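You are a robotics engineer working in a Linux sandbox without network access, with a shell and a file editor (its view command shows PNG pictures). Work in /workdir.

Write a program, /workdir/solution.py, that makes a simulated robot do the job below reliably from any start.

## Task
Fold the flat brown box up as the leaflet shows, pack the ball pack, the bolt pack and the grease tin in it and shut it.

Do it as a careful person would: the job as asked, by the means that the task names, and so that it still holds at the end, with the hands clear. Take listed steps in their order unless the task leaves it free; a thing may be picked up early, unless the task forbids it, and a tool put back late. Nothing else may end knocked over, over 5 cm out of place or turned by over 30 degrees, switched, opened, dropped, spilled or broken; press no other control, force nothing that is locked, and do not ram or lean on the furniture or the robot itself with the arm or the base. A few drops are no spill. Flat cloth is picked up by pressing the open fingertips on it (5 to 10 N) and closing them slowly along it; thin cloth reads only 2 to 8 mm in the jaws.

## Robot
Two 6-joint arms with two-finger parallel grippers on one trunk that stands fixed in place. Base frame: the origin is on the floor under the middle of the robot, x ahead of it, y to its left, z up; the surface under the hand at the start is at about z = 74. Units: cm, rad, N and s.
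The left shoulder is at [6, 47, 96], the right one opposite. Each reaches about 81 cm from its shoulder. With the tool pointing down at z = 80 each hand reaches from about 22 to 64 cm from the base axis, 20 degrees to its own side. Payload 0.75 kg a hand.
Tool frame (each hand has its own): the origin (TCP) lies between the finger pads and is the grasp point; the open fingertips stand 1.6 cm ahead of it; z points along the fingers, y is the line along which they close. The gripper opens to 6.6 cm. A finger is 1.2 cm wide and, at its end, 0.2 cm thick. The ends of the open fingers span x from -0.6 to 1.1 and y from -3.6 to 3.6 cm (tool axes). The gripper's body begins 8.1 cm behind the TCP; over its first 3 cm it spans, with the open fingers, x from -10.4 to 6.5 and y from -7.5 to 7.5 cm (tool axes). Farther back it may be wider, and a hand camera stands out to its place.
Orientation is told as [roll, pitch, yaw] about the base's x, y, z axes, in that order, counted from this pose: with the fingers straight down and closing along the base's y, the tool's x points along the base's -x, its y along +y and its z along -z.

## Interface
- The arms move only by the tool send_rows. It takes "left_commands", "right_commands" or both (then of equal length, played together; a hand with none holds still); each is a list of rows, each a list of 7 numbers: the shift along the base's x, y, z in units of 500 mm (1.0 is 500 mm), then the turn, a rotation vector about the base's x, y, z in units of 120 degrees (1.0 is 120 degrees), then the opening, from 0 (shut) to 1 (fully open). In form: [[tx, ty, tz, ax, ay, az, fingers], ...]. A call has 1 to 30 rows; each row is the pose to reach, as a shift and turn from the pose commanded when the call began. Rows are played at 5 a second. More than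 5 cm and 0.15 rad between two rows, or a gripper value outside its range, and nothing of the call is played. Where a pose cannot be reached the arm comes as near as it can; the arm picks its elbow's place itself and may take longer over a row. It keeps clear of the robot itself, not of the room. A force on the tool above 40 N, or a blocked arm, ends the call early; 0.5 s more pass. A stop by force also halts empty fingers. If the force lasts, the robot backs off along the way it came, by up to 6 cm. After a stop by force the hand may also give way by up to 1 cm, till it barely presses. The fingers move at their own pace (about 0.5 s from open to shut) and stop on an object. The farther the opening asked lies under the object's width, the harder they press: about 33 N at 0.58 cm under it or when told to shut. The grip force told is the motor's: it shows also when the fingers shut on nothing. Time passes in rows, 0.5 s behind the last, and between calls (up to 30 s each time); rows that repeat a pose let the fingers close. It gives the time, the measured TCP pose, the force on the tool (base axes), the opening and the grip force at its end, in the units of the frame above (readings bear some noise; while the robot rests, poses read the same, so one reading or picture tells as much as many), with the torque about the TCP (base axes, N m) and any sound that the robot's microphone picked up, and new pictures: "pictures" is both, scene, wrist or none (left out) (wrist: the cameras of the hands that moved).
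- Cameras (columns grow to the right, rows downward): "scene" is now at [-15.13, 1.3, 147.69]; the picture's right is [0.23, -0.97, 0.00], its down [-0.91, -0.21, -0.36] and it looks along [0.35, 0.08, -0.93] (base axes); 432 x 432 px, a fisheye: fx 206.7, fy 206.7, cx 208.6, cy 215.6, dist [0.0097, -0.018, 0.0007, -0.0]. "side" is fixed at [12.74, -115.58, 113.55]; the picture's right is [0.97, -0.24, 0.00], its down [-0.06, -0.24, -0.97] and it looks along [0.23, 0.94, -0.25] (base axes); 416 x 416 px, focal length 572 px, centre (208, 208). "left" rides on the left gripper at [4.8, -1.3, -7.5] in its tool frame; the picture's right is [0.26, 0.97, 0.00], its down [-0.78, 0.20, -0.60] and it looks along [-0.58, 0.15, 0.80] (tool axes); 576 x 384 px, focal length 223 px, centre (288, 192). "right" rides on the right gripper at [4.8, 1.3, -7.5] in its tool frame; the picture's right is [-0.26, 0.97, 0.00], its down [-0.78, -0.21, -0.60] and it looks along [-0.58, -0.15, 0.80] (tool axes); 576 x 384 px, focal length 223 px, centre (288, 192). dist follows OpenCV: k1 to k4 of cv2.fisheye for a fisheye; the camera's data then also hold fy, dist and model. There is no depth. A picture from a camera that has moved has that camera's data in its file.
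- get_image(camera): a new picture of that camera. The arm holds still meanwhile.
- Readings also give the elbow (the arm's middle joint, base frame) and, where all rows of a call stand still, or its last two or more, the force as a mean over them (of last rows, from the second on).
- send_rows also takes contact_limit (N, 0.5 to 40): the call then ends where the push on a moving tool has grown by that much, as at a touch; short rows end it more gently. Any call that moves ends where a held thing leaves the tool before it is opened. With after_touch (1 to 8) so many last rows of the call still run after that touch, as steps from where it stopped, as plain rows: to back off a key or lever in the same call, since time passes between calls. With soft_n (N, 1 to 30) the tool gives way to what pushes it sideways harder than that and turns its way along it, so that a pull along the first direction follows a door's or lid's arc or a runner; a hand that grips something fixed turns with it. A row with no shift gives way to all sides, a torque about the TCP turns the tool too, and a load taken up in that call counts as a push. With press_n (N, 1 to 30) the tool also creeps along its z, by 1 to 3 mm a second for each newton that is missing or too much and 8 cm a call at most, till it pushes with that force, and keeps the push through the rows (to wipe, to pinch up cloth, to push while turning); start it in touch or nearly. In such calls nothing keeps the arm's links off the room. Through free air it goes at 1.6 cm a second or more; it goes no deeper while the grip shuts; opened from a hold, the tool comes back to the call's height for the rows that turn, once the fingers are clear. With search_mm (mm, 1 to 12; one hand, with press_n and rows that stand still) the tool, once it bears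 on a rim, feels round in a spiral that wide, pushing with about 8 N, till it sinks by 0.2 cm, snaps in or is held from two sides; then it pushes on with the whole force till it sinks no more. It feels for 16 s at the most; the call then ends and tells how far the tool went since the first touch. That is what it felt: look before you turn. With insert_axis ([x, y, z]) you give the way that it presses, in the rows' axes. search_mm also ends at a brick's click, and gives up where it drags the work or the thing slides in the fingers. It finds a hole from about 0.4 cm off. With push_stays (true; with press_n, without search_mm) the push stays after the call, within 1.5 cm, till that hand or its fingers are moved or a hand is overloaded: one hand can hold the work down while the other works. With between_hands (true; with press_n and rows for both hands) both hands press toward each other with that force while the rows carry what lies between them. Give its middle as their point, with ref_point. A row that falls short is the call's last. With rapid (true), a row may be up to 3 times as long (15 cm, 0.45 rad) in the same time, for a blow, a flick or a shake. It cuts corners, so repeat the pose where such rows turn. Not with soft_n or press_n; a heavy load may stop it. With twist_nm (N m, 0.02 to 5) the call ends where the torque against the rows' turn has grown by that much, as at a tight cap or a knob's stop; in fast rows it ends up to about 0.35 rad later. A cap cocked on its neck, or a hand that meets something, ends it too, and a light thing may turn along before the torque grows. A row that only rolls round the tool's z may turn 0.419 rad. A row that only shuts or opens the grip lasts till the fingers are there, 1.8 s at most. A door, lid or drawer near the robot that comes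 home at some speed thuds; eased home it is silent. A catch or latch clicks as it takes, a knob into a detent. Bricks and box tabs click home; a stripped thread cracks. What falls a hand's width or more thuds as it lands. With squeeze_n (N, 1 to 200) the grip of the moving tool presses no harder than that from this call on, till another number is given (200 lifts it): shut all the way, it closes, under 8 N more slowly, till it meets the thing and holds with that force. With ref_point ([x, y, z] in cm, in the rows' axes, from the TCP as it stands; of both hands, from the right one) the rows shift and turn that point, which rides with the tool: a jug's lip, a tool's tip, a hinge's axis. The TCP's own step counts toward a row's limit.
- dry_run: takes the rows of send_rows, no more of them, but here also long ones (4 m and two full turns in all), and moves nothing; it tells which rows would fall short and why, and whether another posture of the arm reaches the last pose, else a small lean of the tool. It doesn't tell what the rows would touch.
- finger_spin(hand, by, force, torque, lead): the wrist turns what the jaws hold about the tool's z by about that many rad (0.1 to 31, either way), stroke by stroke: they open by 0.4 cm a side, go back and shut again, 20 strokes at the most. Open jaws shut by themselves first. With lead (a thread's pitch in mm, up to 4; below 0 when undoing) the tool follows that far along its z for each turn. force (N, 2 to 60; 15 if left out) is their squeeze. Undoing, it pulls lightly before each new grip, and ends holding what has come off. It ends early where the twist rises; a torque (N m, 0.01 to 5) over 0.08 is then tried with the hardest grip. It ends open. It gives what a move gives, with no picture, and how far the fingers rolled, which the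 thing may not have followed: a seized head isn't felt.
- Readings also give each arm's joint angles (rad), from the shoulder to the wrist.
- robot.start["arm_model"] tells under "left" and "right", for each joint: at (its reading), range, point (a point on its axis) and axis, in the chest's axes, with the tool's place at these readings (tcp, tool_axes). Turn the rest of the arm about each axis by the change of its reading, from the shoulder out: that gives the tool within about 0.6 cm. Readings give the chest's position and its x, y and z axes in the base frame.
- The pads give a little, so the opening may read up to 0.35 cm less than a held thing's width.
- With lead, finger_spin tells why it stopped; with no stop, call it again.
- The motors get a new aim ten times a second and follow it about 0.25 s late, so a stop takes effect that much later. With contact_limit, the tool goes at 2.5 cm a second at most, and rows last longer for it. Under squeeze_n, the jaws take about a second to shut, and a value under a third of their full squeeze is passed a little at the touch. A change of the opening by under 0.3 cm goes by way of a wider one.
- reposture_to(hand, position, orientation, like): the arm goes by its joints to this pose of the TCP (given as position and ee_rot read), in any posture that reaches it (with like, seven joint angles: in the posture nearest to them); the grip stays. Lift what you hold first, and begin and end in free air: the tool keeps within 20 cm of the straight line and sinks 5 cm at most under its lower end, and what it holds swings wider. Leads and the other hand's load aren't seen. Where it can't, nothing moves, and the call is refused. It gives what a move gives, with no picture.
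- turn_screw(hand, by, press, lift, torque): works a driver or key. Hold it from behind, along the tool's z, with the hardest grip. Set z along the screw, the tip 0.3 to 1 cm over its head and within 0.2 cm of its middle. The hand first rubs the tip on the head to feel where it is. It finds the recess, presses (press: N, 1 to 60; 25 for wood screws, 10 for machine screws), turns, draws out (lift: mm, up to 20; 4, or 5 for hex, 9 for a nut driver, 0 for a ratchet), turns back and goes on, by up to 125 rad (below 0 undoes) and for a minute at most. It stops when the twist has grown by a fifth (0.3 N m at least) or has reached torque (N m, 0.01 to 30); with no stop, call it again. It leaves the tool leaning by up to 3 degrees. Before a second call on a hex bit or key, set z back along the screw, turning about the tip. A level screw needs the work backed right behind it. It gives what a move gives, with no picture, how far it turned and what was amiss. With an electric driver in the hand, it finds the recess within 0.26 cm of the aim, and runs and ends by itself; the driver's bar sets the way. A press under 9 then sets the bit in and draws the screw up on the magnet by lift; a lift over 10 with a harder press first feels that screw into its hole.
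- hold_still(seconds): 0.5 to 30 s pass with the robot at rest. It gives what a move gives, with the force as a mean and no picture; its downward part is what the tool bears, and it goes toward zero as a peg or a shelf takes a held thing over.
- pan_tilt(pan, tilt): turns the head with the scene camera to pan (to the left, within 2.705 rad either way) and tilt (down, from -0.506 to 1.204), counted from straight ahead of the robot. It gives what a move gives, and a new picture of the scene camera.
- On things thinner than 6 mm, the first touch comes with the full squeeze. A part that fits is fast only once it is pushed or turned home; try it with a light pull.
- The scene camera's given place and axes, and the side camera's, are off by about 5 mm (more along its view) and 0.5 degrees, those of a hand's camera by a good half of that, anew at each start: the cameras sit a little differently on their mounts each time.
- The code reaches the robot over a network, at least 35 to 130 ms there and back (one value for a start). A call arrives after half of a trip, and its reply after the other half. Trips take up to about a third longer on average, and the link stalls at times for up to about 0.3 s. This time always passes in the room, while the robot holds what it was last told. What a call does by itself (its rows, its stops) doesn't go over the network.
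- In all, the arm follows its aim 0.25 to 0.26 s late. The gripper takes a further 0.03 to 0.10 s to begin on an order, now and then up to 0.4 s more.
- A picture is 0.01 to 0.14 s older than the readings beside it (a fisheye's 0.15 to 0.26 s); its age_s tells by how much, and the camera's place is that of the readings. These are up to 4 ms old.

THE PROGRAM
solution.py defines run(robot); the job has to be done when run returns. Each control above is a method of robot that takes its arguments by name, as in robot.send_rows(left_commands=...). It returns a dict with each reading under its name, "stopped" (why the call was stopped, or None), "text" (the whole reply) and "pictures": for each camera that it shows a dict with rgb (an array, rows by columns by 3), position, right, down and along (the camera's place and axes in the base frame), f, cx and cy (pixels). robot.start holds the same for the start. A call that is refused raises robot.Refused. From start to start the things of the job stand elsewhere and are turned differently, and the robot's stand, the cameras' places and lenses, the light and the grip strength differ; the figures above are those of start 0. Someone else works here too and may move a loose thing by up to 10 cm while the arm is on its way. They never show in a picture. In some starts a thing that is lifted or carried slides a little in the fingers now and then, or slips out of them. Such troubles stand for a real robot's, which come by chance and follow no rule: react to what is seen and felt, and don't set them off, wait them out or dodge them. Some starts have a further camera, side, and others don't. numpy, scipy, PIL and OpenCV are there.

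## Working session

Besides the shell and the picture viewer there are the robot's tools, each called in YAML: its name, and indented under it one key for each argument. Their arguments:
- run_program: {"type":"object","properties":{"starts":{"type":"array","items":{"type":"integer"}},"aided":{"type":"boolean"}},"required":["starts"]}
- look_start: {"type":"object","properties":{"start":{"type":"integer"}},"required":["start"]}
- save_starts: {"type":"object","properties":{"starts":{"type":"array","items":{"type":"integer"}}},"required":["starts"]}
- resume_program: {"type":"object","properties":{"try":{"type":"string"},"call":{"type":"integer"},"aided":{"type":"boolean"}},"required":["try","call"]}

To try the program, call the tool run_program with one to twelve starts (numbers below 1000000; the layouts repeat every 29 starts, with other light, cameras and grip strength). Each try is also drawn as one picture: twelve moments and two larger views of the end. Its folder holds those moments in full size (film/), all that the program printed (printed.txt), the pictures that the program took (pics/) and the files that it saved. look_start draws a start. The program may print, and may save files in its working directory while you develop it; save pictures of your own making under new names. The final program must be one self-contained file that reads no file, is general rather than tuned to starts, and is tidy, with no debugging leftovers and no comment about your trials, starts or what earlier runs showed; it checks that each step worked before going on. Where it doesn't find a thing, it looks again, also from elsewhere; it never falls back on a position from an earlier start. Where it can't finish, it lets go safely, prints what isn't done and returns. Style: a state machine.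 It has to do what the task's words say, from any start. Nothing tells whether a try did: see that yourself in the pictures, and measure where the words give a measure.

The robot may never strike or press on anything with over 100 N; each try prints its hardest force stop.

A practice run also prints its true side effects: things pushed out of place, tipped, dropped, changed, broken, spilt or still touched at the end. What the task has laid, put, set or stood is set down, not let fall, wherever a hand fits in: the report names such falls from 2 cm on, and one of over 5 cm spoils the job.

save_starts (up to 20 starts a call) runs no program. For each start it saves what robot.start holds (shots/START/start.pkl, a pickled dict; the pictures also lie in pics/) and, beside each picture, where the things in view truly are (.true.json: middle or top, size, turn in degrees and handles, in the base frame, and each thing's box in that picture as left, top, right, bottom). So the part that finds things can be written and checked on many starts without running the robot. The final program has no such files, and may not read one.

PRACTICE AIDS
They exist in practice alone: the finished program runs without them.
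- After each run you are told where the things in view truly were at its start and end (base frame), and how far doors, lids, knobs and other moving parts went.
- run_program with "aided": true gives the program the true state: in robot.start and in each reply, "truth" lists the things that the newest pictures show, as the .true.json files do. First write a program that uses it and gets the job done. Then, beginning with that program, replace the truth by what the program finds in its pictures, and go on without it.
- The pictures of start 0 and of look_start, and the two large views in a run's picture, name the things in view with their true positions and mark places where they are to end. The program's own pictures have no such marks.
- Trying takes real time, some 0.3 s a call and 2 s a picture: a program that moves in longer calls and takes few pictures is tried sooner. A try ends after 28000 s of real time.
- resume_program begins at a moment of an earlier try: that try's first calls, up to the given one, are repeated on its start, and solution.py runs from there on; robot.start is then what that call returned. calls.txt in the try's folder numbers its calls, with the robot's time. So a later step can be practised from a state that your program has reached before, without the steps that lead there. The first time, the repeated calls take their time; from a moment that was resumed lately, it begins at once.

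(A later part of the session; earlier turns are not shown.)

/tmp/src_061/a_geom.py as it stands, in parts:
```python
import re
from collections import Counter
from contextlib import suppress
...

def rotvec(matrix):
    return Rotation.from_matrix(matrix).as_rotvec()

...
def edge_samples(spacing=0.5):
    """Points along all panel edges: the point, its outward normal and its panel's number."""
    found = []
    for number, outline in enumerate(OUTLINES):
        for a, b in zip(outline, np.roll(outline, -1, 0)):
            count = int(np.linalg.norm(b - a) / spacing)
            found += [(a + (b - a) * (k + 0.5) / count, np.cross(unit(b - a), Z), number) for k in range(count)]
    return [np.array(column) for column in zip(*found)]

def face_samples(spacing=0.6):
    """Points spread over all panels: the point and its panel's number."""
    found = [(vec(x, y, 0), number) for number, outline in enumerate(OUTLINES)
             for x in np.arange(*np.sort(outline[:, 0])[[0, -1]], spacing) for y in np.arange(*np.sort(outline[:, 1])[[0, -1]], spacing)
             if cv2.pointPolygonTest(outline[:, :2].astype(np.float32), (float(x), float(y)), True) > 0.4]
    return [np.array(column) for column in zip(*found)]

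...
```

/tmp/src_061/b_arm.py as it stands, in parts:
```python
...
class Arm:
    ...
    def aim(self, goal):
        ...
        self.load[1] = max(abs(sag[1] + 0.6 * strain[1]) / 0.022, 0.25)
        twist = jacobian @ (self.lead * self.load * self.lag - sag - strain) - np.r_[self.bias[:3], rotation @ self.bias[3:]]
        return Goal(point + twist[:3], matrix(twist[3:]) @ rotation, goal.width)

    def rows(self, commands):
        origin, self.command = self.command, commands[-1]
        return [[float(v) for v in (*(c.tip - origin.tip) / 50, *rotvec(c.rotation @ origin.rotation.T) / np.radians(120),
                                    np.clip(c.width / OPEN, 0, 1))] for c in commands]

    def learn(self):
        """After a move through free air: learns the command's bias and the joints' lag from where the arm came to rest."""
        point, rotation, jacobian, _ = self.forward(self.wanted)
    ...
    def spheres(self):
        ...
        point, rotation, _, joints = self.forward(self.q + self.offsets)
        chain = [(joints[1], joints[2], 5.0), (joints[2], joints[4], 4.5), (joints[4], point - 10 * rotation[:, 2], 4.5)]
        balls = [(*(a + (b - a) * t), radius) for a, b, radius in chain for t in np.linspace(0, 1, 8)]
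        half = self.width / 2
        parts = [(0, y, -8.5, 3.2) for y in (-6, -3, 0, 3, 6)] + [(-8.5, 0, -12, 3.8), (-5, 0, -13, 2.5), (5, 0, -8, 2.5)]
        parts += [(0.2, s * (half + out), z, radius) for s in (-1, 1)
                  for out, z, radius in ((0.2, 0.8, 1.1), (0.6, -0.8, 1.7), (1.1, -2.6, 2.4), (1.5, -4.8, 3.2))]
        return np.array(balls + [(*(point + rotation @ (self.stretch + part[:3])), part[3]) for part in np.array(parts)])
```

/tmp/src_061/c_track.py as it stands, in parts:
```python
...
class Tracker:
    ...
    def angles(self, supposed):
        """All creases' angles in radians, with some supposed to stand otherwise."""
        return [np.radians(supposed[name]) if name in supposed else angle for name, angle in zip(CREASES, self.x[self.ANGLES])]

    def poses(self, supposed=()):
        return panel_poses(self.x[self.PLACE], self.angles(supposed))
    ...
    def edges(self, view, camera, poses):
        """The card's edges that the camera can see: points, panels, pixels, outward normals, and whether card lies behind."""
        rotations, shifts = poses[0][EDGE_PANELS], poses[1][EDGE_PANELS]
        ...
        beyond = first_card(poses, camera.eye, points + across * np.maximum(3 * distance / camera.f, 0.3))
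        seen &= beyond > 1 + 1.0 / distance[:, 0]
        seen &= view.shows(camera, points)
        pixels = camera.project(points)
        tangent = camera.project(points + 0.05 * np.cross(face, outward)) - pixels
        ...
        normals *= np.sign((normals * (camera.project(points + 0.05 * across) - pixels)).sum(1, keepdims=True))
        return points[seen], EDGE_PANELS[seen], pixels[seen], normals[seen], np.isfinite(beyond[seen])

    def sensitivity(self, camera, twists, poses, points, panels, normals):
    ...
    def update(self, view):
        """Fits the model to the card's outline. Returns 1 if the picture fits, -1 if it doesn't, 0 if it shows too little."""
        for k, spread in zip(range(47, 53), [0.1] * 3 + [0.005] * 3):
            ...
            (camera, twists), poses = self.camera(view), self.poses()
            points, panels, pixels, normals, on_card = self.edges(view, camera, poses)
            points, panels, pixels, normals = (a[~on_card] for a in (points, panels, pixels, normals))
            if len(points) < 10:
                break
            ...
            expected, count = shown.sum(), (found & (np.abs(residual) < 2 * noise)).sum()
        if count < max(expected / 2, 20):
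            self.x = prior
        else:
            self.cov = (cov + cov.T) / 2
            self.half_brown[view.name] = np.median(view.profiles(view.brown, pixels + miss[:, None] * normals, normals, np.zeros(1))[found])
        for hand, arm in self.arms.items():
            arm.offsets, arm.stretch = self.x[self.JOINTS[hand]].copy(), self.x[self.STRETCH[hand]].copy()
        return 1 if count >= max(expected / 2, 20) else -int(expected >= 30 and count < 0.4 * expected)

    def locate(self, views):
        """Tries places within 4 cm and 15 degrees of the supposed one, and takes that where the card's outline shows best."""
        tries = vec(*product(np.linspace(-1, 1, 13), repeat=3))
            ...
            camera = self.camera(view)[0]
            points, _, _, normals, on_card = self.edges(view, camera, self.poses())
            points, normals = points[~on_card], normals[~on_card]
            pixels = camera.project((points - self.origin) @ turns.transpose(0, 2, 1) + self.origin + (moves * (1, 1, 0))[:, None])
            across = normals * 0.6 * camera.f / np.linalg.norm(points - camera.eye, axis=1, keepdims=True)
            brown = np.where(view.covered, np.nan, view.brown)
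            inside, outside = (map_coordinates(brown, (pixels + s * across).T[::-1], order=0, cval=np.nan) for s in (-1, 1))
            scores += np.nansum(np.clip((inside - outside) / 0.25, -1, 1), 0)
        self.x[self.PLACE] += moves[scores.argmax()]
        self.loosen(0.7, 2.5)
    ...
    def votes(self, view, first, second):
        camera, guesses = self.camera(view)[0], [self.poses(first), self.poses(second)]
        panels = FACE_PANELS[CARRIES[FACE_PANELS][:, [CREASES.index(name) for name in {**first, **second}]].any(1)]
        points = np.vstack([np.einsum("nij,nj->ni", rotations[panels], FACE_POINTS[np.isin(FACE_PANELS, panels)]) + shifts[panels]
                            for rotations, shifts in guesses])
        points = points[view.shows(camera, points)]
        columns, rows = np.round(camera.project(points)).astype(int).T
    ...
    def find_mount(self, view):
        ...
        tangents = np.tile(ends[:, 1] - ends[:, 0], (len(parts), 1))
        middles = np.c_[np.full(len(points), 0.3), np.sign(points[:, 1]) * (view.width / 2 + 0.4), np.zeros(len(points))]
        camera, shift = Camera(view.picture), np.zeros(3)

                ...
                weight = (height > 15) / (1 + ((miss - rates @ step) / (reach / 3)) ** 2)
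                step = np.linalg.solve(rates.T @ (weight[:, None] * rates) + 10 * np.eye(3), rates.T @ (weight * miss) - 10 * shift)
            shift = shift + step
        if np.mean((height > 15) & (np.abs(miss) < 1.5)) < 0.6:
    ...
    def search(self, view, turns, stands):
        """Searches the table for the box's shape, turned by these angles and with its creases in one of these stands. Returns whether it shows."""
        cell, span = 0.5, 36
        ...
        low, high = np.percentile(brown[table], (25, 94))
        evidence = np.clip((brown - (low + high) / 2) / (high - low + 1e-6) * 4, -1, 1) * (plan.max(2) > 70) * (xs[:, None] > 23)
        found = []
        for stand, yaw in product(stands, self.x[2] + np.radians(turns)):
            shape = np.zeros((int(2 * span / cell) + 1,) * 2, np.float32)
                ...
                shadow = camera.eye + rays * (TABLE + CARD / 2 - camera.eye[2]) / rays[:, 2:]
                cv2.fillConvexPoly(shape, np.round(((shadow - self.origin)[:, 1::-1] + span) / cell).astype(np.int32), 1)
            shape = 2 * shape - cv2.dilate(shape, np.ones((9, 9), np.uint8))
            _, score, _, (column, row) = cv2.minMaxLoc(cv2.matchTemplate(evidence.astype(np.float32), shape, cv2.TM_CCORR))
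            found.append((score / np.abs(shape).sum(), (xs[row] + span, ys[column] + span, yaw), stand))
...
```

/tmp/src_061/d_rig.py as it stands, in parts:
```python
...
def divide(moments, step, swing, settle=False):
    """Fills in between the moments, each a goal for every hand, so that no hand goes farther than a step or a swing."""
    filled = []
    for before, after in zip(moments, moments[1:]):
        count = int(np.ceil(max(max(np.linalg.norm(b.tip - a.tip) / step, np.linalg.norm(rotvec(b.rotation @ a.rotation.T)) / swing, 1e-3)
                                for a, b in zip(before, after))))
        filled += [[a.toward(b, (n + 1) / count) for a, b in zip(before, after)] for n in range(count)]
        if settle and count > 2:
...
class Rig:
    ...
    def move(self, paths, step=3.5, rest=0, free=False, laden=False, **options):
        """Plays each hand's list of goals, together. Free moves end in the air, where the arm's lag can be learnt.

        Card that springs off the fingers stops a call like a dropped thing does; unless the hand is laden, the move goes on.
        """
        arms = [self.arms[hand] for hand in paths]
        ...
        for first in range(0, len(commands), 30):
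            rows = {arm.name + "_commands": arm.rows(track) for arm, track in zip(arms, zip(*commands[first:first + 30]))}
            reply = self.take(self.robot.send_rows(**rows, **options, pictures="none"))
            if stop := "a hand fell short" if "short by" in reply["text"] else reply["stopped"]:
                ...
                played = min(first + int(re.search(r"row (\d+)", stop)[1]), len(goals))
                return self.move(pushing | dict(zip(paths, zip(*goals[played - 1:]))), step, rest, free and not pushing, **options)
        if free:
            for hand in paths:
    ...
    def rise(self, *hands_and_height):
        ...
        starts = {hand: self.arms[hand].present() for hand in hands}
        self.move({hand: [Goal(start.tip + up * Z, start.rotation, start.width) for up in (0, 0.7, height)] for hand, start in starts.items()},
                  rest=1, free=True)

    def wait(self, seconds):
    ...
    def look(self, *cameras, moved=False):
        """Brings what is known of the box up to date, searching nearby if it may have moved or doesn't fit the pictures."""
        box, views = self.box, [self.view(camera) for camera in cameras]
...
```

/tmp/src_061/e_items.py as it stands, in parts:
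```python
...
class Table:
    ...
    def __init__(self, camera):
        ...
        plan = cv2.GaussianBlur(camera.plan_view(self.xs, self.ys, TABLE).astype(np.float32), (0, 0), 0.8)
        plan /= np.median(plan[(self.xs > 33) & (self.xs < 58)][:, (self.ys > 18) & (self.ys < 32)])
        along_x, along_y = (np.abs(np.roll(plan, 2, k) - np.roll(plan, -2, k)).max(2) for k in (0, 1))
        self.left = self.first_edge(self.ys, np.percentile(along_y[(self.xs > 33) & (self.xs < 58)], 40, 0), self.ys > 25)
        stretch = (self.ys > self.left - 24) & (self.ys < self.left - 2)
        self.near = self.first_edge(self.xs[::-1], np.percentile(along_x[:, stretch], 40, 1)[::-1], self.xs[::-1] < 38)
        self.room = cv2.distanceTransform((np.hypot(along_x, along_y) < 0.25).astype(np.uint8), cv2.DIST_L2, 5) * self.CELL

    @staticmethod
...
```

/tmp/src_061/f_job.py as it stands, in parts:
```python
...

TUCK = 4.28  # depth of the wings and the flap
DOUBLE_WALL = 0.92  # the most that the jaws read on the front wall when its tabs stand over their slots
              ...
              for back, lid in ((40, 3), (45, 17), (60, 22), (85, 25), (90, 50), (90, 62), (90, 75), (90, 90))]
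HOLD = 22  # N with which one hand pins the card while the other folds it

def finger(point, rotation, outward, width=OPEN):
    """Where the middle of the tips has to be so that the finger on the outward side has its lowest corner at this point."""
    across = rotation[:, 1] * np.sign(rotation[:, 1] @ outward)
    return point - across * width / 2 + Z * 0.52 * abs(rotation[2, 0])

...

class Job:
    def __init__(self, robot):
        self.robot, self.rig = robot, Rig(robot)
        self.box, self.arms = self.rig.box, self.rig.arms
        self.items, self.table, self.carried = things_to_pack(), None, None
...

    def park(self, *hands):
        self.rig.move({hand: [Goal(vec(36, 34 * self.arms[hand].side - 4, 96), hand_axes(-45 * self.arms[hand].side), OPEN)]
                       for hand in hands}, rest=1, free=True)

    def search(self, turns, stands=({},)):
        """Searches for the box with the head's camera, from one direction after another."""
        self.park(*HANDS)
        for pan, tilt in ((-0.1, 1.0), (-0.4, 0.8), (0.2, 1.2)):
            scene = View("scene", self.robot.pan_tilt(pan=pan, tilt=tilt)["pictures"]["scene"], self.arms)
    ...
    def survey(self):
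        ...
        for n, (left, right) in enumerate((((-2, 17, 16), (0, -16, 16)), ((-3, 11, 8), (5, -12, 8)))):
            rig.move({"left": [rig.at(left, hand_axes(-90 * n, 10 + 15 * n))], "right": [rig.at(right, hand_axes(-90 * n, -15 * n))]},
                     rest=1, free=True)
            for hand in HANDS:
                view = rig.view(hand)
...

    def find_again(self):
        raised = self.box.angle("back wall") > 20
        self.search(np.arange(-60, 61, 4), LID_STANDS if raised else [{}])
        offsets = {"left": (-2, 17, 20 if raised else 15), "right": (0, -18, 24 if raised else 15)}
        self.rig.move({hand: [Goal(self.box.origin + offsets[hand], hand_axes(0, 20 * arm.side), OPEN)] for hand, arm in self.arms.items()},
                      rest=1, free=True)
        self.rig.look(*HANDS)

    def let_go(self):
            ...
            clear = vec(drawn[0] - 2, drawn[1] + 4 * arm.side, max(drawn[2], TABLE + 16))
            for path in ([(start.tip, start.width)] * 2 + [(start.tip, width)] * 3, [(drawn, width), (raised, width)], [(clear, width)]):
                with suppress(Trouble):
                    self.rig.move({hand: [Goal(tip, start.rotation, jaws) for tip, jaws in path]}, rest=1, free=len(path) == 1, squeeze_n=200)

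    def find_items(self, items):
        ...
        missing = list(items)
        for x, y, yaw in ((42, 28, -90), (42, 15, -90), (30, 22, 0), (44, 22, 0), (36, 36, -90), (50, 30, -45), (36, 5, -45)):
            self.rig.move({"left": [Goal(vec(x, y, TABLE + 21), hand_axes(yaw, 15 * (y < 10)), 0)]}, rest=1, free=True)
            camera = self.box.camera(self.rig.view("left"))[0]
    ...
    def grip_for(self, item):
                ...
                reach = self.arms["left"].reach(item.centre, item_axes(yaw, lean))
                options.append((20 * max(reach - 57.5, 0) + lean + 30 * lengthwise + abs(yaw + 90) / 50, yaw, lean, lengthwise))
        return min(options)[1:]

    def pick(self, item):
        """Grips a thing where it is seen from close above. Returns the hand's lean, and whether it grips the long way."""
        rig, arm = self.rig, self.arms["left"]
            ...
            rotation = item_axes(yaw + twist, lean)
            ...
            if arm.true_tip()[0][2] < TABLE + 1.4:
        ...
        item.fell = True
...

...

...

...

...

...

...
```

```bash
cd /workdir; cat > /tmp/tidy.py <<'EOF'
import re
def edit(name, pairs):
    p='/workdir/src/'+name; s=open(p).read()
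    for a,b in pairs:
        assert s.count(a)==1,(name,s.count(a),a)
        s=s.replace(a,b)
    open(p,'w').write(s)

edit('a_geom.py',[
('import re\nfrom collections', '''"""Folds a flat mailer box, packs three things in it and shuts it.

A model of the hinged blank is fitted to the cameras' pictures, which also shows the arms' own errors. All motions are
given in the frame of that model. The job runs as a state machine (see the end of the file): a state that finds
something amiss lets go, looks for the box again and is repeated.
"""

import re
from collections'''),
('''    found = [(vec(x, y, 0), number) for number, outline in enumerate(OUTLINES)
             for x in np.arange(*np.sort(outline[:, 0])[[0, -1]], spacing) for y in np.arange(*np.sort(outline[:, 1])[[0, -1]], spacing)
             if cv2.pointPolygonTest(outline[:, :2].astype(np.float32), (float(x), float(y)), True) > 0.4]
''','''    found = []
    for number, outline in enumerate(OUTLINES):
        xs, ys = (np.arange(values.min(), values.max(), spacing) for values in outline.T[:2])
        found += [(vec(x, y, 0), number) for x, y in product(xs, ys)
                  if cv2.pointPolygonTest(outline[:, :2].astype(np.float32), (float(x), float(y)), True) > 0.4]
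'''),
('''def rotvec(matrix):
    return Rotation.from_matrix(matrix).as_rotvec()''','''def rotvec(rotation):
    return Rotation.from_matrix(rotation).as_rotvec()'''),
])

edit('b_arm.py',[
('''        twist = jacobian @ (self.lead * self.load * self.lag - sag - strain) - np.r_[self.bias[:3], rotation @ self.bias[3:]]
''','''        bias = np.r_[self.bias[:3], rotation @ self.bias[3:]]
        twist = jacobian @ (self.lead * self.load * self.lag - sag - strain) - bias
'''),
('''        origin, self.command = self.command, commands[-1]
        return [[float(v) for v in (*(c.tip - origin.tip) / 50, *rotvec(c.rotation @ origin.rotation.T) / np.radians(120),
                                    np.clip(c.width / OPEN, 0, 1))] for c in commands]
''','''        """The commands as rows for the robot, counted from the last one sent."""
        origin, self.command = self.command, commands[-1]
        return [np.r_[(command.tip - origin.tip) / 50, rotvec(command.rotation @ origin.rotation.T) / np.radians(120),
                      np.clip(command.width / OPEN, 0, 1)].tolist() for command in commands]
'''),
('''"""After a move through free air: learns the command's bias and the joints' lag from where the arm came to rest."""''',
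 '''"""Learns the command's bias and the joints' lag from where the arm came to rest in free air."""'''),
('''        chain = [(joints[1], joints[2], 5.0), (joints[2], joints[4], 4.5), (joints[4], point - 10 * rotation[:, 2], 4.5)]
''','''        shoulder, elbow, wrist, gripper = *joints[[1, 2, 4]], point - 10 * rotation[:, 2]
        chain = [(shoulder, elbow, 5.0), (elbow, wrist, 4.5), (wrist, gripper, 4.5)]
'''),
('''        half = self.width / 2
        parts = [(0, y, -8.5, 3.2) for y in (-6, -3, 0, 3, 6)] + [(-8.5, 0, -12, 3.8), (-5, 0, -13, 2.5), (5, 0, -8, 2.5)]
        parts += [(0.2, s * (half + out), z, radius) for s in (-1, 1)
''','''        parts = [(0, y, -8.5, 3.2) for y in (-6, -3, 0, 3, 6)]
        parts += [(-8.5, 0, -12, 3.8), (-5, 0, -13, 2.5), (5, 0, -8, 2.5)]
        parts += [(0.2, s * (self.width / 2 + out), z, radius) for s in (-1, 1)
'''),
('''        return np.array(balls + [(*(point + rotation @ (self.stretch + part[:3])), part[3]) for part in np.array(parts)])
''','''        return np.array(balls + [(*(point + rotation @ (self.stretch + part[:3])), part[3]) for part in parts])
'''),
])

edit('c_track.py',[
('''        return [np.radians(supposed[name]) if name in supposed else angle for name, angle in zip(CREASES, self.x[self.ANGLES])]
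''','''        return [np.radians(supposed[name]) if name in supposed else angle
                for name, angle in zip(CREASES, self.x[self.ANGLES])]
'''),
('''"""The card's edges that the camera can see: points, panels, pixels, outward normals, and whether card lies behind."""''',
 '''"""The card's edges that the camera sees against something else: points, panels, pixels, outward normals."""'''),
('''        seen &= beyond > 1 + 1.0 / distance[:, 0]
        seen &= view.shows(camera, points)
''','''        seen &= np.isinf(beyond) & view.shows(camera, points)
'''),
('''        return points[seen], EDGE_PANELS[seen], pixels[seen], normals[seen], np.isfinite(beyond[seen])
''','''        return points[seen], EDGE_PANELS[seen], pixels[seen], normals[seen]
'''),
('''"""Fits the model to the card's outline. Returns 1 if the picture fits, -1 if it doesn't, 0 if it shows too little."""''',
 '''"""Fits the model to the card's outline. Returns 1 if the picture fits, -1 if not, 0 if it shows little."""'''),
('''            points, panels, pixels, normals, on_card = self.edges(view, camera, poses)
            points, panels, pixels, normals = (a[~on_card] for a in (points, panels, pixels, normals))
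''','''            points, panels, pixels, normals = self.edges(view, camera, poses)
'''),
('''        if count < max(expected / 2, 20):
            self.x = prior
        else:
            self.cov = (cov + cov.T) / 2
            self.half_brown[view.name] = np.median(view.profiles(view.brown, pixels + miss[:, None] * normals, normals, np.zeros(1))[found])
''','''        fits = count >= max(expected / 2, 20)
        if fits:
            self.cov = (cov + cov.T) / 2
            on_edges = view.profiles(view.brown, pixels + miss[:, None] * normals, normals, np.zeros(1))
            self.half_brown[view.name] = np.median(on_edges[found])
        else:
            self.x = prior
'''),
('''        return 1 if count >= max(expected / 2, 20) else -int(''','''        return 1 if fits else -int('''),
('''"""Tries places within 4 cm and 15 degrees of the supposed one, and takes that where the card's outline shows best."""''',
 '''"""Takes the place within 4 cm and 15 degrees of the supposed one where the card's outline shows best."""'''),
('''            points, _, _, normals, on_card = self.edges(view, camera, self.poses())
            points, normals = points[~on_card], normals[~on_card]
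            pixels = camera.project((points - self.origin) @ turns.transpose(0, 2, 1) + self.origin + (moves * (1, 1, 0))[:, None])
''','''            points, _, _, normals = self.edges(view, camera, self.poses())
            turned = (points - self.origin) @ turns.transpose(0, 2, 1) + self.origin
            pixels = camera.project(turned + (moves * (1, 1, 0))[:, None])
'''),
('''            inside, outside = (map_coordinates(brown, (pixels + s * across).T[::-1], order=0, cval=np.nan) for s in (-1, 1))
''','''            inside, outside = (map_coordinates(brown, (pixels + s * across).T[::-1], order=0, cval=np.nan)
                               for s in (-1, 1))
'''),
('''        camera, guesses = self.camera(view)[0], [self.poses(first), self.poses(second)]
        panels = FACE_PANELS[CARRIES[FACE_PANELS][:, [CREASES.index(name) for name in {**first, **second}]].any(1)]
        points = np.vstack([np.einsum("nij,nj->ni", rotations[panels], FACE_POINTS[np.isin(FACE_PANELS, panels)]) + shifts[panels]
                            for rotations, shifts in guesses])
''','''        """For each place where the two sets of angles would look different, whether it looks like the first."""
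        camera, guesses = self.camera(view)[0], [self.poses(first), self.poses(second)]
        moving = CARRIES[FACE_PANELS][:, [CREASES.index(name) for name in {**first, **second}]].any(1)
        panels = FACE_PANELS[moving]
        points = np.vstack([np.einsum("nij,nj->ni", rotations[panels], FACE_POINTS[moving]) + shifts[panels]
                            for rotations, shifts in guesses])
'''),
('''        middles = np.c_[np.full(len(points), 0.3), np.sign(points[:, 1]) * (view.width / 2 + 0.4), np.zeros(len(points))]
''','''        middles = 0.3 * X + np.sign(points[:, 1:2]) * (view.width / 2 + 0.4) * Y
'''),
('''                step = np.linalg.solve(rates.T @ (weight[:, None] * rates) + 10 * np.eye(3), rates.T @ (weight * miss) - 10 * shift)
''','''                precision = rates.T @ (weight[:, None] * rates) + 10 * np.eye(3)
                step = np.linalg.solve(precision, rates.T @ (weight * miss) - 10 * shift)
'''),
('''"""Searches the table for the box's shape, turned by these angles and with its creases in one of these stands. Returns whether it shows."""''',
 '''"""Searches the table for the box's shape, in these turns and stands of its creases. Returns if it shows."""'''),
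('''        evidence = np.clip((brown - (low + high) / 2) / (high - low + 1e-6) * 4, -1, 1) * (plan.max(2) > 70) * (xs[:, None] > 23)
''','''        evidence = np.clip((brown - (low + high) / 2) / (high - low + 1e-6) * 4, -1, 1)
        evidence = (evidence * (plan.max(2) > 70) * (xs[:, None] > 23)).astype(np.float32)
'''),
('''                cv2.fillConvexPoly(shape, np.round(((shadow - self.origin)[:, 1::-1] + span) / cell).astype(np.int32), 1)
''','''                corners = ((shadow - self.origin)[:, 1::-1] + span) / cell
                cv2.fillConvexPoly(shape, np.round(corners).astype(np.int32), 1)
'''),
('''cv2.matchTemplate(evidence.astype(np.float32), shape, cv2.TM_CCORR)''','''cv2.matchTemplate(evidence, shape, cv2.TM_CCORR)'''),
])

edit('d_rig.py',[
('''"""Fills in between the moments, each a goal for every hand, so that no hand goes farther than a step or a swing."""''',
 '''"""Fills in between the moments, each a goal for every hand, so that none goes farther than a step or a swing."""'''),
('''        count = int(np.ceil(max(max(np.linalg.norm(b.tip - a.tip) / step, np.linalg.norm(rotvec(b.rotation @ a.rotation.T)) / swing, 1e-3)
                                for a, b in zip(before, after))))
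''','''        way = max(np.linalg.norm(b.tip - a.tip) for a, b in zip(before, after))
        angle = max(np.linalg.norm(rotvec(b.rotation @ a.rotation.T)) for a, b in zip(before, after))
        count = int(np.ceil(max(way / step, angle / swing, 1e-3)))
'''),
('''"""Plays each hand's list of goals, together. Free moves end in the air, where the arm's lag can be learnt.

        Card that springs off the fingers stops a call like a dropped thing does; unless the hand is laden, the move goes on.
''','''"""Plays each hand's list of goals, together. Free moves end in the air, where the arm's lag can be learnt.

        Card that springs off the fingers stops a call as a dropped thing does; the move then goes on, unless laden.
'''),
('''            rows = {arm.name + "_commands": arm.rows(track) for arm, track in zip(arms, zip(*commands[first:first + 30]))}
''','''            tracks = zip(*commands[first:first + 30])
            rows = {arm.name + "_commands": arm.rows(track) for arm, track in zip(arms, tracks)}
'''),
('''                return self.move(pushing | dict(zip(paths, zip(*goals[played - 1:]))), step, rest, free and not pushing, **options)
''','''                onward = dict(zip(paths, zip(*goals[played - 1:])))
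                return self.move(pushing | onward, step, rest, free and not pushing, **options)
'''),
('''        self.move({hand: [Goal(start.tip + up * Z, start.rotation, start.width) for up in (0, 0.7, height)] for hand, start in starts.items()},
                  rest=1, free=True)
''','''        self.move({hand: [Goal(start.tip + up * Z, start.rotation, start.width) for up in (0, 0.7, height)]
                   for hand, start in starts.items()}, rest=1, free=True)
'''),
('''"""Brings what is known of the box up to date, searching nearby if it may have moved or doesn't fit the pictures."""''',
 '''"""Updates what is known of the box, searching nearby if it may have moved or doesn't fit the pictures."""'''),
])

edit('e_items.py',[
('''        plan /= np.median(plan[(self.xs > 33) & (self.xs < 58)][:, (self.ys > 18) & (self.ys < 32)])
''','''        middle = (self.xs > 33) & (self.xs < 58)
        plan /= np.median(plan[middle][:, (self.ys > 18) & (self.ys < 32)])
'''),
('''np.percentile(along_y[(self.xs > 33) & (self.xs < 58)], 40, 0)''','''np.percentile(along_y[middle], 40, 0)'''),
('''        self.room = cv2.distanceTransform((np.hypot(along_x, along_y) < 0.25).astype(np.uint8), cv2.DIST_L2, 5) * self.CELL
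''','''        even = np.hypot(along_x, along_y) < 0.25
        self.room = cv2.distanceTransform(even.astype(np.uint8), cv2.DIST_L2, 5) * self.CELL
'''),
])

edit('f_job.py',[
('''"""Where the middle of the tips has to be so that the finger on the outward side has its lowest corner at this point."""''',
 '''"""Where the middle of the tips must be for the outward finger's lowest corner to lie at this point."""'''),
('''        self.rig.move({hand: [Goal(vec(36, 34 * self.arms[hand].side - 4, 96), hand_axes(-45 * self.arms[hand].side), OPEN)]
                       for hand in hands}, rest=1, free=True)
''','''        """Takes both hands out of the head's view."""
        self.rig.move({hand: [Goal(vec(36, 34 * arm.side - 4, 96), hand_axes(-45 * arm.side), OPEN)]
                       for hand, arm in self.arms.items()}, rest=1, free=True)
'''),
('''    def park(self, *hands):''','''    def park(self):'''),
('''        self.park(*HANDS)
        for pan''','''        self.park()
        for pan'''),
('''        self.park(*HANDS)
        self.rig.wait''','''        self.park()
        self.rig.wait'''),
('''            rig.move({"left": [rig.at(left, hand_axes(-90 * n, 10 + 15 * n))], "right": [rig.at(right, hand_axes(-90 * n, -15 * n))]},
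                     rest=1, free=True)
''','''            rig.move({"left": [rig.at(left, hand_axes(-90 * n, 10 + 15 * n))],
                      "right": [rig.at(right, hand_axes(-90 * n, -15 * n))]}, rest=1, free=True)
'''),
('''    def find_again(self):
''','''    def find_again(self):
        """Finds the half-folded box after a trouble, and sees how its lid stands."""
'''),
('''        self.rig.move({hand: [Goal(self.box.origin + offsets[hand], hand_axes(0, 20 * arm.side), OPEN)] for hand, arm in self.arms.items()},
                      rest=1, free=True)
''','''        self.rig.move({hand: [Goal(self.box.origin + offsets[hand], hand_axes(0, 20 * arm.side), OPEN)]
                       for hand, arm in self.arms.items()}, rest=1, free=True)
'''),
('''            for path in ([(start.tip, start.width)] * 2 + [(start.tip, width)] * 3, [(drawn, width), (raised, width)], [(clear, width)]):
                with suppress(Trouble):
                    self.rig.move({hand: [Goal(tip, start.rotation, jaws) for tip, jaws in path]}, rest=1, free=len(path) == 1, squeeze_n=200)
''','''            opening = [(start.tip, start.width)] * 2 + [(start.tip, width)] * 3
            for path in (opening, [(drawn, width), (raised, width)], [(clear, width)]):
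                with suppress(Trouble):
                    self.rig.move({hand: [Goal(tip, start.rotation, jaws) for tip, jaws in path]},
                                  rest=1, free=len(path) == 1, squeeze_n=200)
'''),
('''        for x, y, yaw in ((42, 28, -90), (42, 15, -90), (30, 22, 0), (44, 22, 0), (36, 36, -90), (50, 30, -45), (36, 5, -45)):
''','''        for x, y, yaw in LOOKOUTS:
'''),
('''HOLD = 22  # N''','''LOOKOUTS = ((42, 28, -90), (42, 15, -90), (30, 22, 0), (44, 22, 0), (36, 36, -90), (50, 30, -45), (36, 5, -45))
HOLD = 22  # N'''),
('''                options.append((20 * max(reach - 57.5, 0) + lean + 30 * lengthwise + abs(yaw + 90) / 50, yaw, lean, lengthwise))
''','''                cost = 20 * max(reach - 57.5, 0) + lean + 30 * lengthwise + abs(yaw + 90) / 50
                options.append((cost, yaw, lean, lengthwise))
'''),
('''"""Grips a thing where it is seen from close above. Returns the hand's lean, and whether it grips the long way."""''',
 '''"""Grips a thing where it shows from close above. Returns the hand's lean, and if it grips the long way."""'''),
('''            rig.move({"left": [Goal(item.centre + height * Z, rotation, OPEN) for height in (2.8, GRIP_HEIGHT)]}, step=0.6, rest=1)
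''','''            descent = [Goal(item.centre + height * Z, rotation, OPEN) for height in (2.8, GRIP_HEIGHT)]
            rig.move({"left": descent}, step=0.6, rest=1)
'''),
('''        rig.move({"left": path + [path[-1], Goal(end.tip + OVER_THINGS * Z, rotation, 0)]}, step=2.6, rest=1, free=True, laden=True)
''','''        over_place = Goal(end.tip + OVER_THINGS * Z, rotation, 0)
        rig.move({"left": path + [path[-1], over_place]}, step=2.6, rest=1, free=True, laden=True)
'''),
('''        rig.move({"left": [Goal(end.tip + above * Z, rotation, 0, -down * Z) for above, down in ((1, 0), (0, 0), (0, 3))]}, step=0.5, rest=1)
''','''        descent = [Goal(end.tip + above * Z, rotation, 0, -down * Z) for above, down in ((1, 0), (0, 0), (0, 3))]
        rig.move({"left": descent}, step=0.5, rest=1)
'''),
('''    def make_room(self):
''','''    def make_room(self):
        """Moves those of the things to pack that lie where the card will slide."""
'''),
('''            in_way = [item for item in self.items if item.centre[1] < INNER_END + 6.5 and item.centre[0] < self.work_place()[0] + 19]
''','''            in_way = [item for item in self.items
                      if item.centre[1] < INNER_END + 6.5 and item.centre[0] < self.work_place()[0] + 19]
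'''),
('''"""Puts a thing in its berth. One that fell into the box is taken up and set down anew if the hand fits round it."""''',
 '''"""Puts a thing in its berth. One that fell into the box is set down anew if the hand fits round it."""'''),
('''"""Where the card's near edge, so far from the box's middle, lies either well on the table or well over its edge."""''',
 '''"""Where the card's near edge, so far from the box's middle, lies well on the table or well over its edge."""'''),
('''        def over(heights, parts):
            return {hand: [self.rig.at((x, y, CARD + 0.52 * abs(np.sin(np.radians(lean))) + height), hand_axes(-90, lean), OPEN, -part * force * Z)
                           for height, part in zip(heights, parts)] for hand, (x, y, lean) in spots.items()}

        self.rig.move(over((8.5, 1.5), (0, 0)), rest=1, free=True)
        self.rig.look(*spots)
        self.rig.move(over((0.7, 0, 0, 0), (0, 0, 0.4, 1)), step=0.8)
''','''        def over(x, y, lean, height, part):
            touching = CARD + TIP_CORNER * abs(np.sin(np.radians(lean)))
            return self.rig.at((x, y, touching + height), hand_axes(-90, lean), OPEN, -part * force * Z)

        def paths(*stages):
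            return {hand: [over(*spot, *stage) for stage in stages] for hand, spot in spots.items()}

        self.rig.move(paths((8.5, 0), (1.5, 0)), rest=1, free=True)
        self.rig.look(*spots)
        self.rig.move(paths((0.7, 0), (0, 0), (0, 0.4), (0, 1)), step=0.8)
'''),
('''Z * 0.52 * abs(rotation[2, 0])''','''Z * TIP_CORNER * abs(rotation[2, 0])'''),
('''TUCK = 4.28  # depth''','''TIP_CORNER = 0.52  # from the middle of a fingertip to its corner
TUCK = 4.28  # depth'''),
('''"""Slides the card under both hands' fingertips till it lies square at that place; the left hand presses at that spot."""''',
 '''"""Slides the card under both hands till it lies square at that place; the left presses at that spot."""'''),
('''"""Sets a fingertip on the table beside a panel, presses it against the edge and lifts. Returns how far the tip ends off its arc."""''',
 '''"""Presses a fingertip on the table against a panel's edge and lifts. Returns how far it ends off its arc."""'''),
('''        path = [hinge.at(edge + 0.55, 0.3), hinge.at(edge + 0.55, 0, 0, 2), hinge.at(edge + 0.55, 0, 0, 5), hinge.at(edge + 0.5, 0, 4, 4),
                hinge.at(edge, 0, 5, 4), hinge.at(edge, 0, squeeze, 5), hinge.at(edge, 0, squeeze + 1, 3)]
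''','''        landing = [hinge.at(edge + 0.55, height, 0, down) for height, down in ((0.3, 0), (0, 2), (0, 5))]
        pressing = [hinge.at(edge + gap, 0, inward, down)
                    for gap, inward, down in ((0.5, 4, 4), (0, 5, 4), (0, squeeze, 5), (0, squeeze + 1, 3))]
'''),
('''rig.move({hand: path, holder: [plain] * 5 + [braced]}, step=0.6)''','''rig.move({hand: landing + pressing, holder: [plain] * 5 + [braced]}, step=0.6)'''),
('''        lifts = [hinge.arc(degrees, edge, squeeze, min(degrees / 2, 2 + degrees / 8), drop * min(degrees / 14, 1)) for degrees in range(0, 35, 2)]
        rig.move({hand: lifts})
''','''        lifting = [hinge.arc(degrees, edge, squeeze, min(degrees / 2, 2 + degrees / 8), drop * min(degrees / 14, 1))
                   for degrees in range(0, 35, 2)]
        rig.move({hand: lifting})
'''),
('''            held = standing or miss < 1.15 or miss < 2.7 and self.box.favours({crease: 42}, {crease: 2}, rig.view(hand)) > 0.45
''','''            held = standing or miss < 1.15
            if not held and miss < 2.7:
                held = self.box.favours({crease: 42}, {crease: 2}, rig.view(hand)) > 0.45
'''),
('''            rig.move({hand: [hinge.arc(33, edge, 4, 2), hinge.at(edge + 0.8, 3.5)], holder: [self.bearing(holder, HOLD)]}, step=0.8)
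''','''            away = [hinge.arc(33, edge, 4, 2), hinge.at(edge + 0.8, 3.5)]
            rig.move({hand: away, holder: [self.bearing(holder, HOLD)]}, step=0.8)
'''),
('''        rig.move({hand: [hinge.arc(degrees, radius, 0, degrees / 22, -CARD) for degrees in angles], holder: [self.bearing(holder, HOLD)]},
                 step=1.2, rest=1)
''','''        pushing = [hinge.arc(degrees, radius, 0, degrees / 22, -CARD) for degrees in angles]
        rig.move({hand: pushing, holder: [self.bearing(holder, HOLD)]}, step=1.2, rest=1)
'''),
('''        rig.move({hand: [hinge.arc(degrees, radius, drop=-CARD) for degrees in angles[-2::-1]] + leave}, step=1.5, rest=1, free=True)
''','''        easing = [hinge.arc(degrees, radius, drop=-CARD) for degrees in angles[-2::-1]]
        rig.move({hand: easing + leave}, step=1.5, rest=1, free=True)
'''),
('''        rig.move({hand: [on_ear(wall + part * (87 - wall), fold + part * (145 - fold), 0) for part in np.linspace(0.1, 1, 10)]}, rest=1)
''','''        rig.move({hand: [on_ear(wall + part * (87 - wall), fold + part * (145 - fold), 0)
                         for part in np.linspace(0.1, 1, 10)]}, rest=1)
'''),
('''        path = [front.at(7, 2), front.at(5.3, 0.6, 2), front.arc(14, 4.5, 1, 3, 0.3)] + [front.arc(degrees, 4.3, 0, 4) for degrees in (30, 45, 60, 75, 86)]
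        rig.move({"left": path}, step=1, rest=1)
''','''        under = [front.at(7, 2), front.at(5.3, 0.6, 2), front.arc(14, 4.5, 1, 3, 0.3)]
        rig.move({"left": under + [front.arc(degrees, 4.3, 0, 4) for degrees in (30, 45, 60, 75, 86)]}, step=1, rest=1)
'''),
('''            return rig.at((high + low) / 2, hand_axes(0, lean), np.linalg.norm(high - low), -force * vec(0, max(cos, 0) + 0.1, sin))
''','''            push = -force * vec(0, max(cos, 0) + 0.1, sin)
            return rig.at((high + low) / 2, hand_axes(0, lean), np.linalg.norm(high - low), push)
'''),
('''"""Pinches the inner wall upright, wipes it down so that its tabs enter their slots, and presses them home from above."""''',
 '''"""Pinches the inner wall upright, wipes it down till its tabs enter their slots, and presses them home."""'''),
('''            return rig.at((0, (inner + outer) / 2, height), hand_axes(0), outer - inner if width is None else width, -down * Z)
''','''            width = outer - inner if width is None else width
            return rig.at((0, (inner + outer) / 2, height), hand_axes(0), width, -down * Z)
'''),
('''            rig.move({"left": [astride(8.35 - part * arm.width, 8.35) for part in (0.75, 0.55)] + [astride(7.3, 8.3, width=0)]}, rest=3)
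''','''            closing = [astride(8.35 - part * arm.width, 8.35) for part in (0.75, 0.55)]
            rig.move({"left": closing + [astride(7.3, 8.3, width=0)]}, rest=3)
'''),
('''            rig.move({"left": [astride(7.3, 8.3, 0.95 - down / 40, 0, down) for down in (0, 0, 0, 4, 8, 12, 16, 16, 16, 16, 8, 0)]}, squeeze_n=7)
''','''            forces = 0, 0, 0, 4, 8, 12, 16, 16, 16, 16, 8, 0
            rig.move({"left": [astride(7.3, 8.3, 0.95 - down / 40, 0, down) for down in forces]}, squeeze_n=7)
'''),
('''"""Lifts the lid by its flap till a finger fits under it, then pushes it up till the back wall stands against its ears."""''',
 '''"""Lifts the lid by its flap till a finger fits under it, then pushes the back wall up against its ears."""'''),
('''            return rig.at(box.point("flap", vec(0, FLAP_Y - 2.2, 0), {"back wall": back, "lid": lid}) + above * Z,
                          hand_axes(0, box.angle("flap") - 90 + 0.8 * back + lid), width, vec(0, *polar(pull, 180 - back)))
''','''            point = box.point("flap", vec(0, FLAP_Y - 2.2, 0), {"back wall": back, "lid": lid})
            rotation = hand_axes(0, box.angle("flap") - 90 + 0.8 * back + lid)
            return rig.at(point + above * Z, rotation, width, vec(0, *polar(pull, 180 - back)))
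'''),
('''            return hinge.at(*np.subtract(polar(hinge.width, degrees), polar(2, max(degrees, 55))), 1.5 * polar(1, degrees)[1])
''','''            reach, height = np.subtract(polar(hinge.width, degrees), polar(2, max(degrees, 55)))
            return hinge.at(reach, height, 1.5 * polar(1, degrees)[1])
'''),
('''        holding = [rig.at((0, 2, CARD + height), hand_axes(0, 12), 0, -down * Z) for height, down in ((9, 0), (1.5, 0), (0, 0), (0, 14))]
        rig.move({"left": holding[:2], "right": [on_flap(box.angle("back wall"), 4, above) for above in (9, 4)]}, rest=1, free=True)
''','''        holding = [rig.at((0, 2, CARD + height), hand_axes(0, 12), 0, -down * Z)
                   for height, down in ((9, 0), (1.5, 0), (0, 0), (0, 14))]
        over_flap = [on_flap(box.angle("back wall"), 4, above) for above in (9, 4)]
        rig.move({"left": holding[:2], "right": over_flap}, rest=1, free=True)
'''),
('''        rig.move({"right": [on_flap(back, 0, 0, min(2 * k, 7)) for k, back in enumerate(np.linspace(start, 34, 10))]}, step=1, rest=15)
''','''        lifting = [on_flap(back, 0, 0, min(2 * k, 7)) for k, back in enumerate(np.linspace(start, 34, 10))]
        rig.move({"right": lifting}, step=1, rest=15)
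'''),
('''        rig.move({"right": [on_flap(back, 0, 0, pull) for back, pull in ((29, 5), (24, 3), (20, 1), (16, 0), (12, 0))]}, step=1)
''','''        easing = [on_flap(back, 0, 0, pull) for back, pull in ((29, 5), (24, 3), (20, 1), (16, 0), (12, 0))]
        rig.move({"right": easing}, step=1)
'''),
('''        rig.move({"right": [on_flap(12, 4, 5), hinge.at(hinge.width + 3, 12), hinge.at(hinge.width + 1.5, 0.8)]}, rest=1, free=True)
''','''        behind = [on_flap(12, 4, 5), hinge.at(hinge.width + 3, 12), hinge.at(hinge.width + 1.5, 0.8)]
        rig.move({"right": behind}, rest=1, free=True)
'''),
('''        rig.move({"right": [under_lid(degrees) for degrees in range(90, 49, -10)] + [hinge.at(17, 15), hinge.at(22, 18)]}, step=2, rest=1, free=True)
''','''        leaving = [under_lid(degrees) for degrees in range(90, 49, -10)] + [hinge.at(17, 15), hinge.at(22, 18)]
        rig.move({"right": leaving}, step=2, rest=1, free=True)
'''),
('''    def see_lid(self, back, lid, **others):
''','''    def see_lid(self, back, lid, **others):
        """Measures the back wall's and the lid's angles, given what is expected of each and its spread."""
'''),
('''        stages = [stage for stage in ((40, 2, 13.3), (55, 7, 13.3), (70, 11, 13), (80, 13, 12), (88, 16, 11), (90, 31, 10))
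                  if stage[0] + stage[1] > back + lid] or [(back, lid, 10)]
        rig.move({"left": [self.bracing()],
                  "right": [self.on_lid(back, lid, stages[0][2] + beyond, lean, 7.5, away) for beyond, lean, away in ((9.5, -50, 1), (6, -58, 4), (0, -58, 3))]},
                 rest=1, free=True)
''','''        stages = (40, 2, 13.3), (55, 7, 13.3), (70, 11, 13), (80, 13, 12), (88, 16, 11), (90, 31, 10)
        stages = [stage for stage in stages if stage[0] + stage[1] > back + lid] or [(back, lid, 10)]
        behind = [self.on_lid(back, lid, stages[0][2] + beyond, lean, 7.5, away)
                  for beyond, lean, away in ((9.5, -50, 1), (6, -58, 4), (0, -58, 3))]
        rig.move({"left": [self.bracing()], "right": behind}, rest=1, free=True)
'''),
('''    def wings_inside(self, *views):
        return all(self.box.favours({wing: 88}, {wing: 45}, *views) > 0.35 for wing in WINGS)

''',''),
('''            return rig.at(on_wing(-1, lid, fold, 3.4) + vec(-0.43 - 0.6 * away, 0, away), hand_axes(0, 10, -34), 0, push * X)
''','''            tip = on_wing(-1, lid, fold, 3.4) + vec(-0.43 - 0.6 * away, 0, away)
            return rig.at(tip, hand_axes(0, 10, -34), 0, push * X)
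'''),
('''            rig.move({"right": [spanning(*stage) for stage in stages], "left": [poking(*stage) for stage in stages]}, step=0.5, rest=1)
''','''            rig.move({"right": [spanning(*stage) for stage in stages],
                      "left": [poking(*stage) for stage in stages]}, step=0.5, rest=1)
'''),
('''        require(pinch((start, 40), (start, 56), (start, 70, 2), (lid, 85, 3), (lid, 108, 4)) < 0.45, "the wings don't fold in")
''','''        gap = pinch((start, 40), (start, 56), (start, 70, 2), (lid, 85, 3), (lid, 108, 4))
        require(gap < 0.45, "the wings don't fold in")
'''),
('''        require(gap < 1.1 and self.wings_inside(*views, rig.view("left"), rig.view("scene")), "the wings aren't inside the side walls")
''','''        views += [rig.view("left"), rig.view("scene")]
        hidden = all(box.favours({wing: 88}, {wing: 45}, *views) > 0.35 for wing in WINGS)
        require(gap < 1.1 and hidden, "the wings aren't inside the side walls")
'''),
('''        rig.move({"right": [self.on_lid(90, start, 10, -45, 5, 1), self.on_lid(90, start, 11.5, -38, 0, 1)]}, step=2, rest=1, free=True)
        rig.move({"right": [self.on_lid(90, lid, 11.5, -35, down=down) for lid, down in ((start, 0), (max(start, 60), 2), (67, 3))]}, step=0.8, rest=1)
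        rig.move({"left": [self.bracing(2.5, 4), on_flap(66, 80, 3, 0, 2.5), on_flap(66, 80, 3, 0, 1)]}, step=2.5, rest=1, free=True)
''','''        over_lid = [self.on_lid(90, start, 10, -45, 5, 1), self.on_lid(90, start, 11.5, -38, 0, 1)]
        rig.move({"right": over_lid}, step=2, rest=1, free=True)
        stages = (start, 0), (max(start, 60), 2), (67, 3)
        rig.move({"right": [self.on_lid(90, lid, 11.5, -35, down=down) for lid, down in stages]}, step=0.8, rest=1)
        before_flap = [self.bracing(2.5, 4), on_flap(66, 80, 3, 0, 2.5), on_flap(66, 80, 3, 0, 1)]
        rig.move({"left": before_flap}, step=2.5, rest=1, free=True)
'''),
('''        stages = ((73, 2.8), (80, 1.9))''','''        stages = (73, 2.8), (80, 1.9)'''),
('''        rig.move({"left": [on_flap(80, 90, 1.5, 0, 3), self.bracing(2.5), self.bracing(0.1)]}, step=1.5, rest=1, free=True)
''','''        leaving = [on_flap(80, 90, 1.5, 0, 3), self.bracing(2.5), self.bracing(0.1)]
        rig.move({"left": leaving}, step=1.5, rest=1, free=True)
'''),
('''        rig = self.rig
        rig.move({"right": [self.on_lid(90, lid, 11.5, -30, down=down) for lid, down in ((85, 4), (90, 5), (91, 6))]}, step=0.6, rest=1)
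''','''        """Presses the lid home, holds it for its creases to settle, and lifts the hands off."""
        rig, stages = self.rig, ((85, 4), (90, 5), (91, 6))
        rig.move({"right": [self.on_lid(90, lid, 11.5, -30, down=down) for lid, down in stages]}, step=0.6, rest=1)
'''),
])
EOF
python3 /tmp/tidy.py; awk 'length>120 {print FILENAME":"FNR": "length": "$0}' src/*.py; wc -l src/*.py | tail -1
```

```text
 1582 total
```

```bash
cd /workdir; python3 - <<'EOF'
p='src/c_track.py'; s=open(p).read()
s=s.replace('''"""The card's edges that the camera sees against something else: points, panels, pixels, outward normals."""''','''"""The card's edges that the camera sees with no card behind them: points, panels, pixels, outward normals."""''')
open(p,'w').write(s)
EOF
cat > /tmp/eq.py <<'EOF'
import glob,pickle,numpy as np,sys
def load(d):
    g={'__name__':'s'}; exec(compile(''.join(open(f).read() for f in sorted(glob.glob(d+'/*.py'))),d,'exec'),g); return g
A,B=load('/tmp/src_061'),load('/workdir/src')
print(np.array_equal(A['FACE_POINTS'],B['FACE_POINTS']))
for n in (2,5,11):
    S=pickle.load(open(f'/workdir/shots/{n}/start.pkl','rb')); out=[]
    for g in (A,B):
        arms={h:g['Arm'](h,S) for h in g['HANDS']}; t=g['Tracker'](arms); V={c:g['View'](c,S['pictures'][c],arms) for c in ('scene','left','right')}
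        r=[t.search(V['scene'],np.arange(-180,180,4),({},)),t.find_mount(V['left']),t.find_mount(V['right'])]
        r+=[t.update(v) for v in V.values()]; t.locate(list(V.values())); r+=[t.update(v) for v in V.values()]
        r+=[t.favours({'flap':40,'lid':10},{'flap':2},*V.values())]
        tb=g['Table'](t.camera(V['scene'])[0]); r+=[tb.near,tb.left,tb.room.sum()]
        out.append(np.r_[r,t.x,t.cov.ravel(),list(t.half_brown.values()),arms['left'].spheres().ravel()])
    print(n,np.abs(out[0]-out[1]).max(),out[1][:13].round(2))
EOF
python3 /tmp/eq.py
# motion equivalence through the ideal robot
sed 's/^            O={h:list(p) for h,p in s.P.items()}; warn/            CALLS.append((n,k)); O={h:list(p) for h,p in s.P.items()}; warn/; s/^class R:/CALLS=[]\nclass R:/' dev/fake.py > /tmp/fake2.py; echo "pickle.dump(CALLS,open(os.environ['OUT'],'wb'))" >> /tmp/fake2.py
cp -r src /tmp/src_new
for v in 061 new; do cat /tmp/src_$v/*.py > solution.py; cat dev/harness.py >> solution.py; echo "SAVED=None" >> solution.py; OUT=/tmp/calls_$v.pkl python3 /tmp/fake2.py 2 | tail -3 | cut -c1-300; done; rm -r /tmp/src_new
python3 - <<'EOF'
import pickle,numpy as np
a,b=[pickle.load(open(f'/tmp/calls_{v}.pkl','rb')) for v in ('061','new')]
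print(len(a),len(b)); m=0
for (n,k),(n2,k2) in zip(a,b):
    assert n==n2 and k.keys()==k2.keys()
    for key in k:
        if 'commands' in key: m=max(m,np.abs(np.array(k[key])-np.array(k2[key])).max())
        else: assert k[key]==k2[key]
print(m)
EOF
```

```text
True
2 0.0 [1.000000e+00 1.000000e+00 1.000000e+00 1.000000e+00 1.000000e+00
 1.000000e+00 1.000000e+00 1.000000e+00 1.000000e+00 9.000000e-02
 2.520000e+01 4.440000e+01 4.877778e+04]
5 0.0 [1.000000e+00 1.000000e+00 1.000000e+00 1.000000e+00 1.000000e+00
 1.000000e+00 1.000000e+00 1.000000e+00 1.000000e+00 6.000000e-02
 2.160000e+01 3.440000e+01 6.525329e+04]
11 0.0 [1.000000e+00 1.000000e+00 1.000000e+00 1.000000e+00 1.000000e+00
 1.000000e+00 1.000000e+00 1.000000e+00 1.000000e+00 9.000000e-02
 2.600000e+01 3.920000e+01 5.496219e+04]
== tuck in the wings 349 t=682;  left box near wing=1.5 right box far wing=1.5
== tuck in the flap 361 t=706; == press the lid shut 369 t=720;  gap=2.5
== take the hands away and see that it stays shut 374 t=736; END 377 t=747 est[37.5 -4.0] 0.0 FS=90 NS=90 FFE=90 NFE=90 F;
== tuck in the wings 349 t=682;  left box near wing=1.5 right box far wing=1.5
== tuck in the flap 361 t=706; == press the lid shut 369 t=720;  gap=2.5
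== take the hands away and see that it stays shut 374 t=736; END 377 t=747 est[37.5 -4.0] 0.0 FS=90 NS=90 FFE=90 NFE=90 F;
377 377
0
```

```bash
cd /workdir; python3 - <<'EOF'
p='src/f_job.py'; s=open(p).read()
def rep(a,b):
    global s
    assert s.count(a)==1,a
    s=s.replace(a,b)
rep('''    def fold_flap(self):
''','''    def fold_flap(self):
        """Creases the flap while the lid still lies on the table, where it can be pinned."""
        self.slide(ON_FLOOR, self.work_place(LID_X + TUCK, 11))
''')
rep('''    def fold_wing(self, s):
''','''    def fold_wing(self, s):
        """Creases a wing while the lid still lies on the table; s is 1 for the far one and -1 for the near one."""
''')
rep('''    def raise_side(self, s):
''','''    def raise_side(self, s):
        """Folds a side wall so far over that it springs back to square; s is 1 for the far, -1 for the near one."""
''')
rep('''class Job:
    def __init__''','''class Job:
    """The actions of the state machine."""

    def __init__''')
rep('''    def confirm(self, hand, crease, degrees, others=()):
''','''    def confirm(self, hand, crease, degrees, others=()):
        """Checks in a hand's picture that a crease stays at about that angle."""
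''')
rep('''    def lies_within(self, item, x=SIDE_X - 1, y=END_Y - 1):
''','''    def lies_within(self, item, x=SIDE_X - 1, y=END_Y - 1):
        """Whether a thing lies that close to the middle of the box's floor."""
''')
open(p,'w').write(s)
EOF
awk 'length>120 {print FILENAME":"FNR": "length": "$0}' src/*.py; python3 dev/mk.py dev/full.py; python3 dev/fake.py 2 | tail -2 | cut -c1-200; python3 dev/mk.py final; python3 -c "import ast;ast.parse(open('solution.py').read())"; head -20 solution.py; grep -n "open(\|truth\|DEV" solution.py
```

```text
== tuck in the flap 361 t=706; == press the lid shut 369 t=720;  gap=2.5
== take the hands away and see that it stays shut 374 t=736; END 377 t=747 est[37.5 -4.0] 0.0 FS=90 NS=90 FFE=90 NFE=90 F;
"""Folds a flat mailer box, packs three things in it and shuts it.

A model of the hinged blank is fitted to the cameras' pictures, which also shows the arms' own errors. All motions are
given in the frame of that model. The job runs as a state machine (see the end of the file): a state that finds
something amiss lets go, looks for the box again and is repeated.
"""

import re
from collections import Counter
from contextlib import suppress
from functools import partial
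from itertools import product

import cv2
import numpy as np
from scipy.linalg import block_diag
from scipy.ndimage import map_coordinates
from scipy.spatial.transform import Rotation

TABLE = 74.0
```

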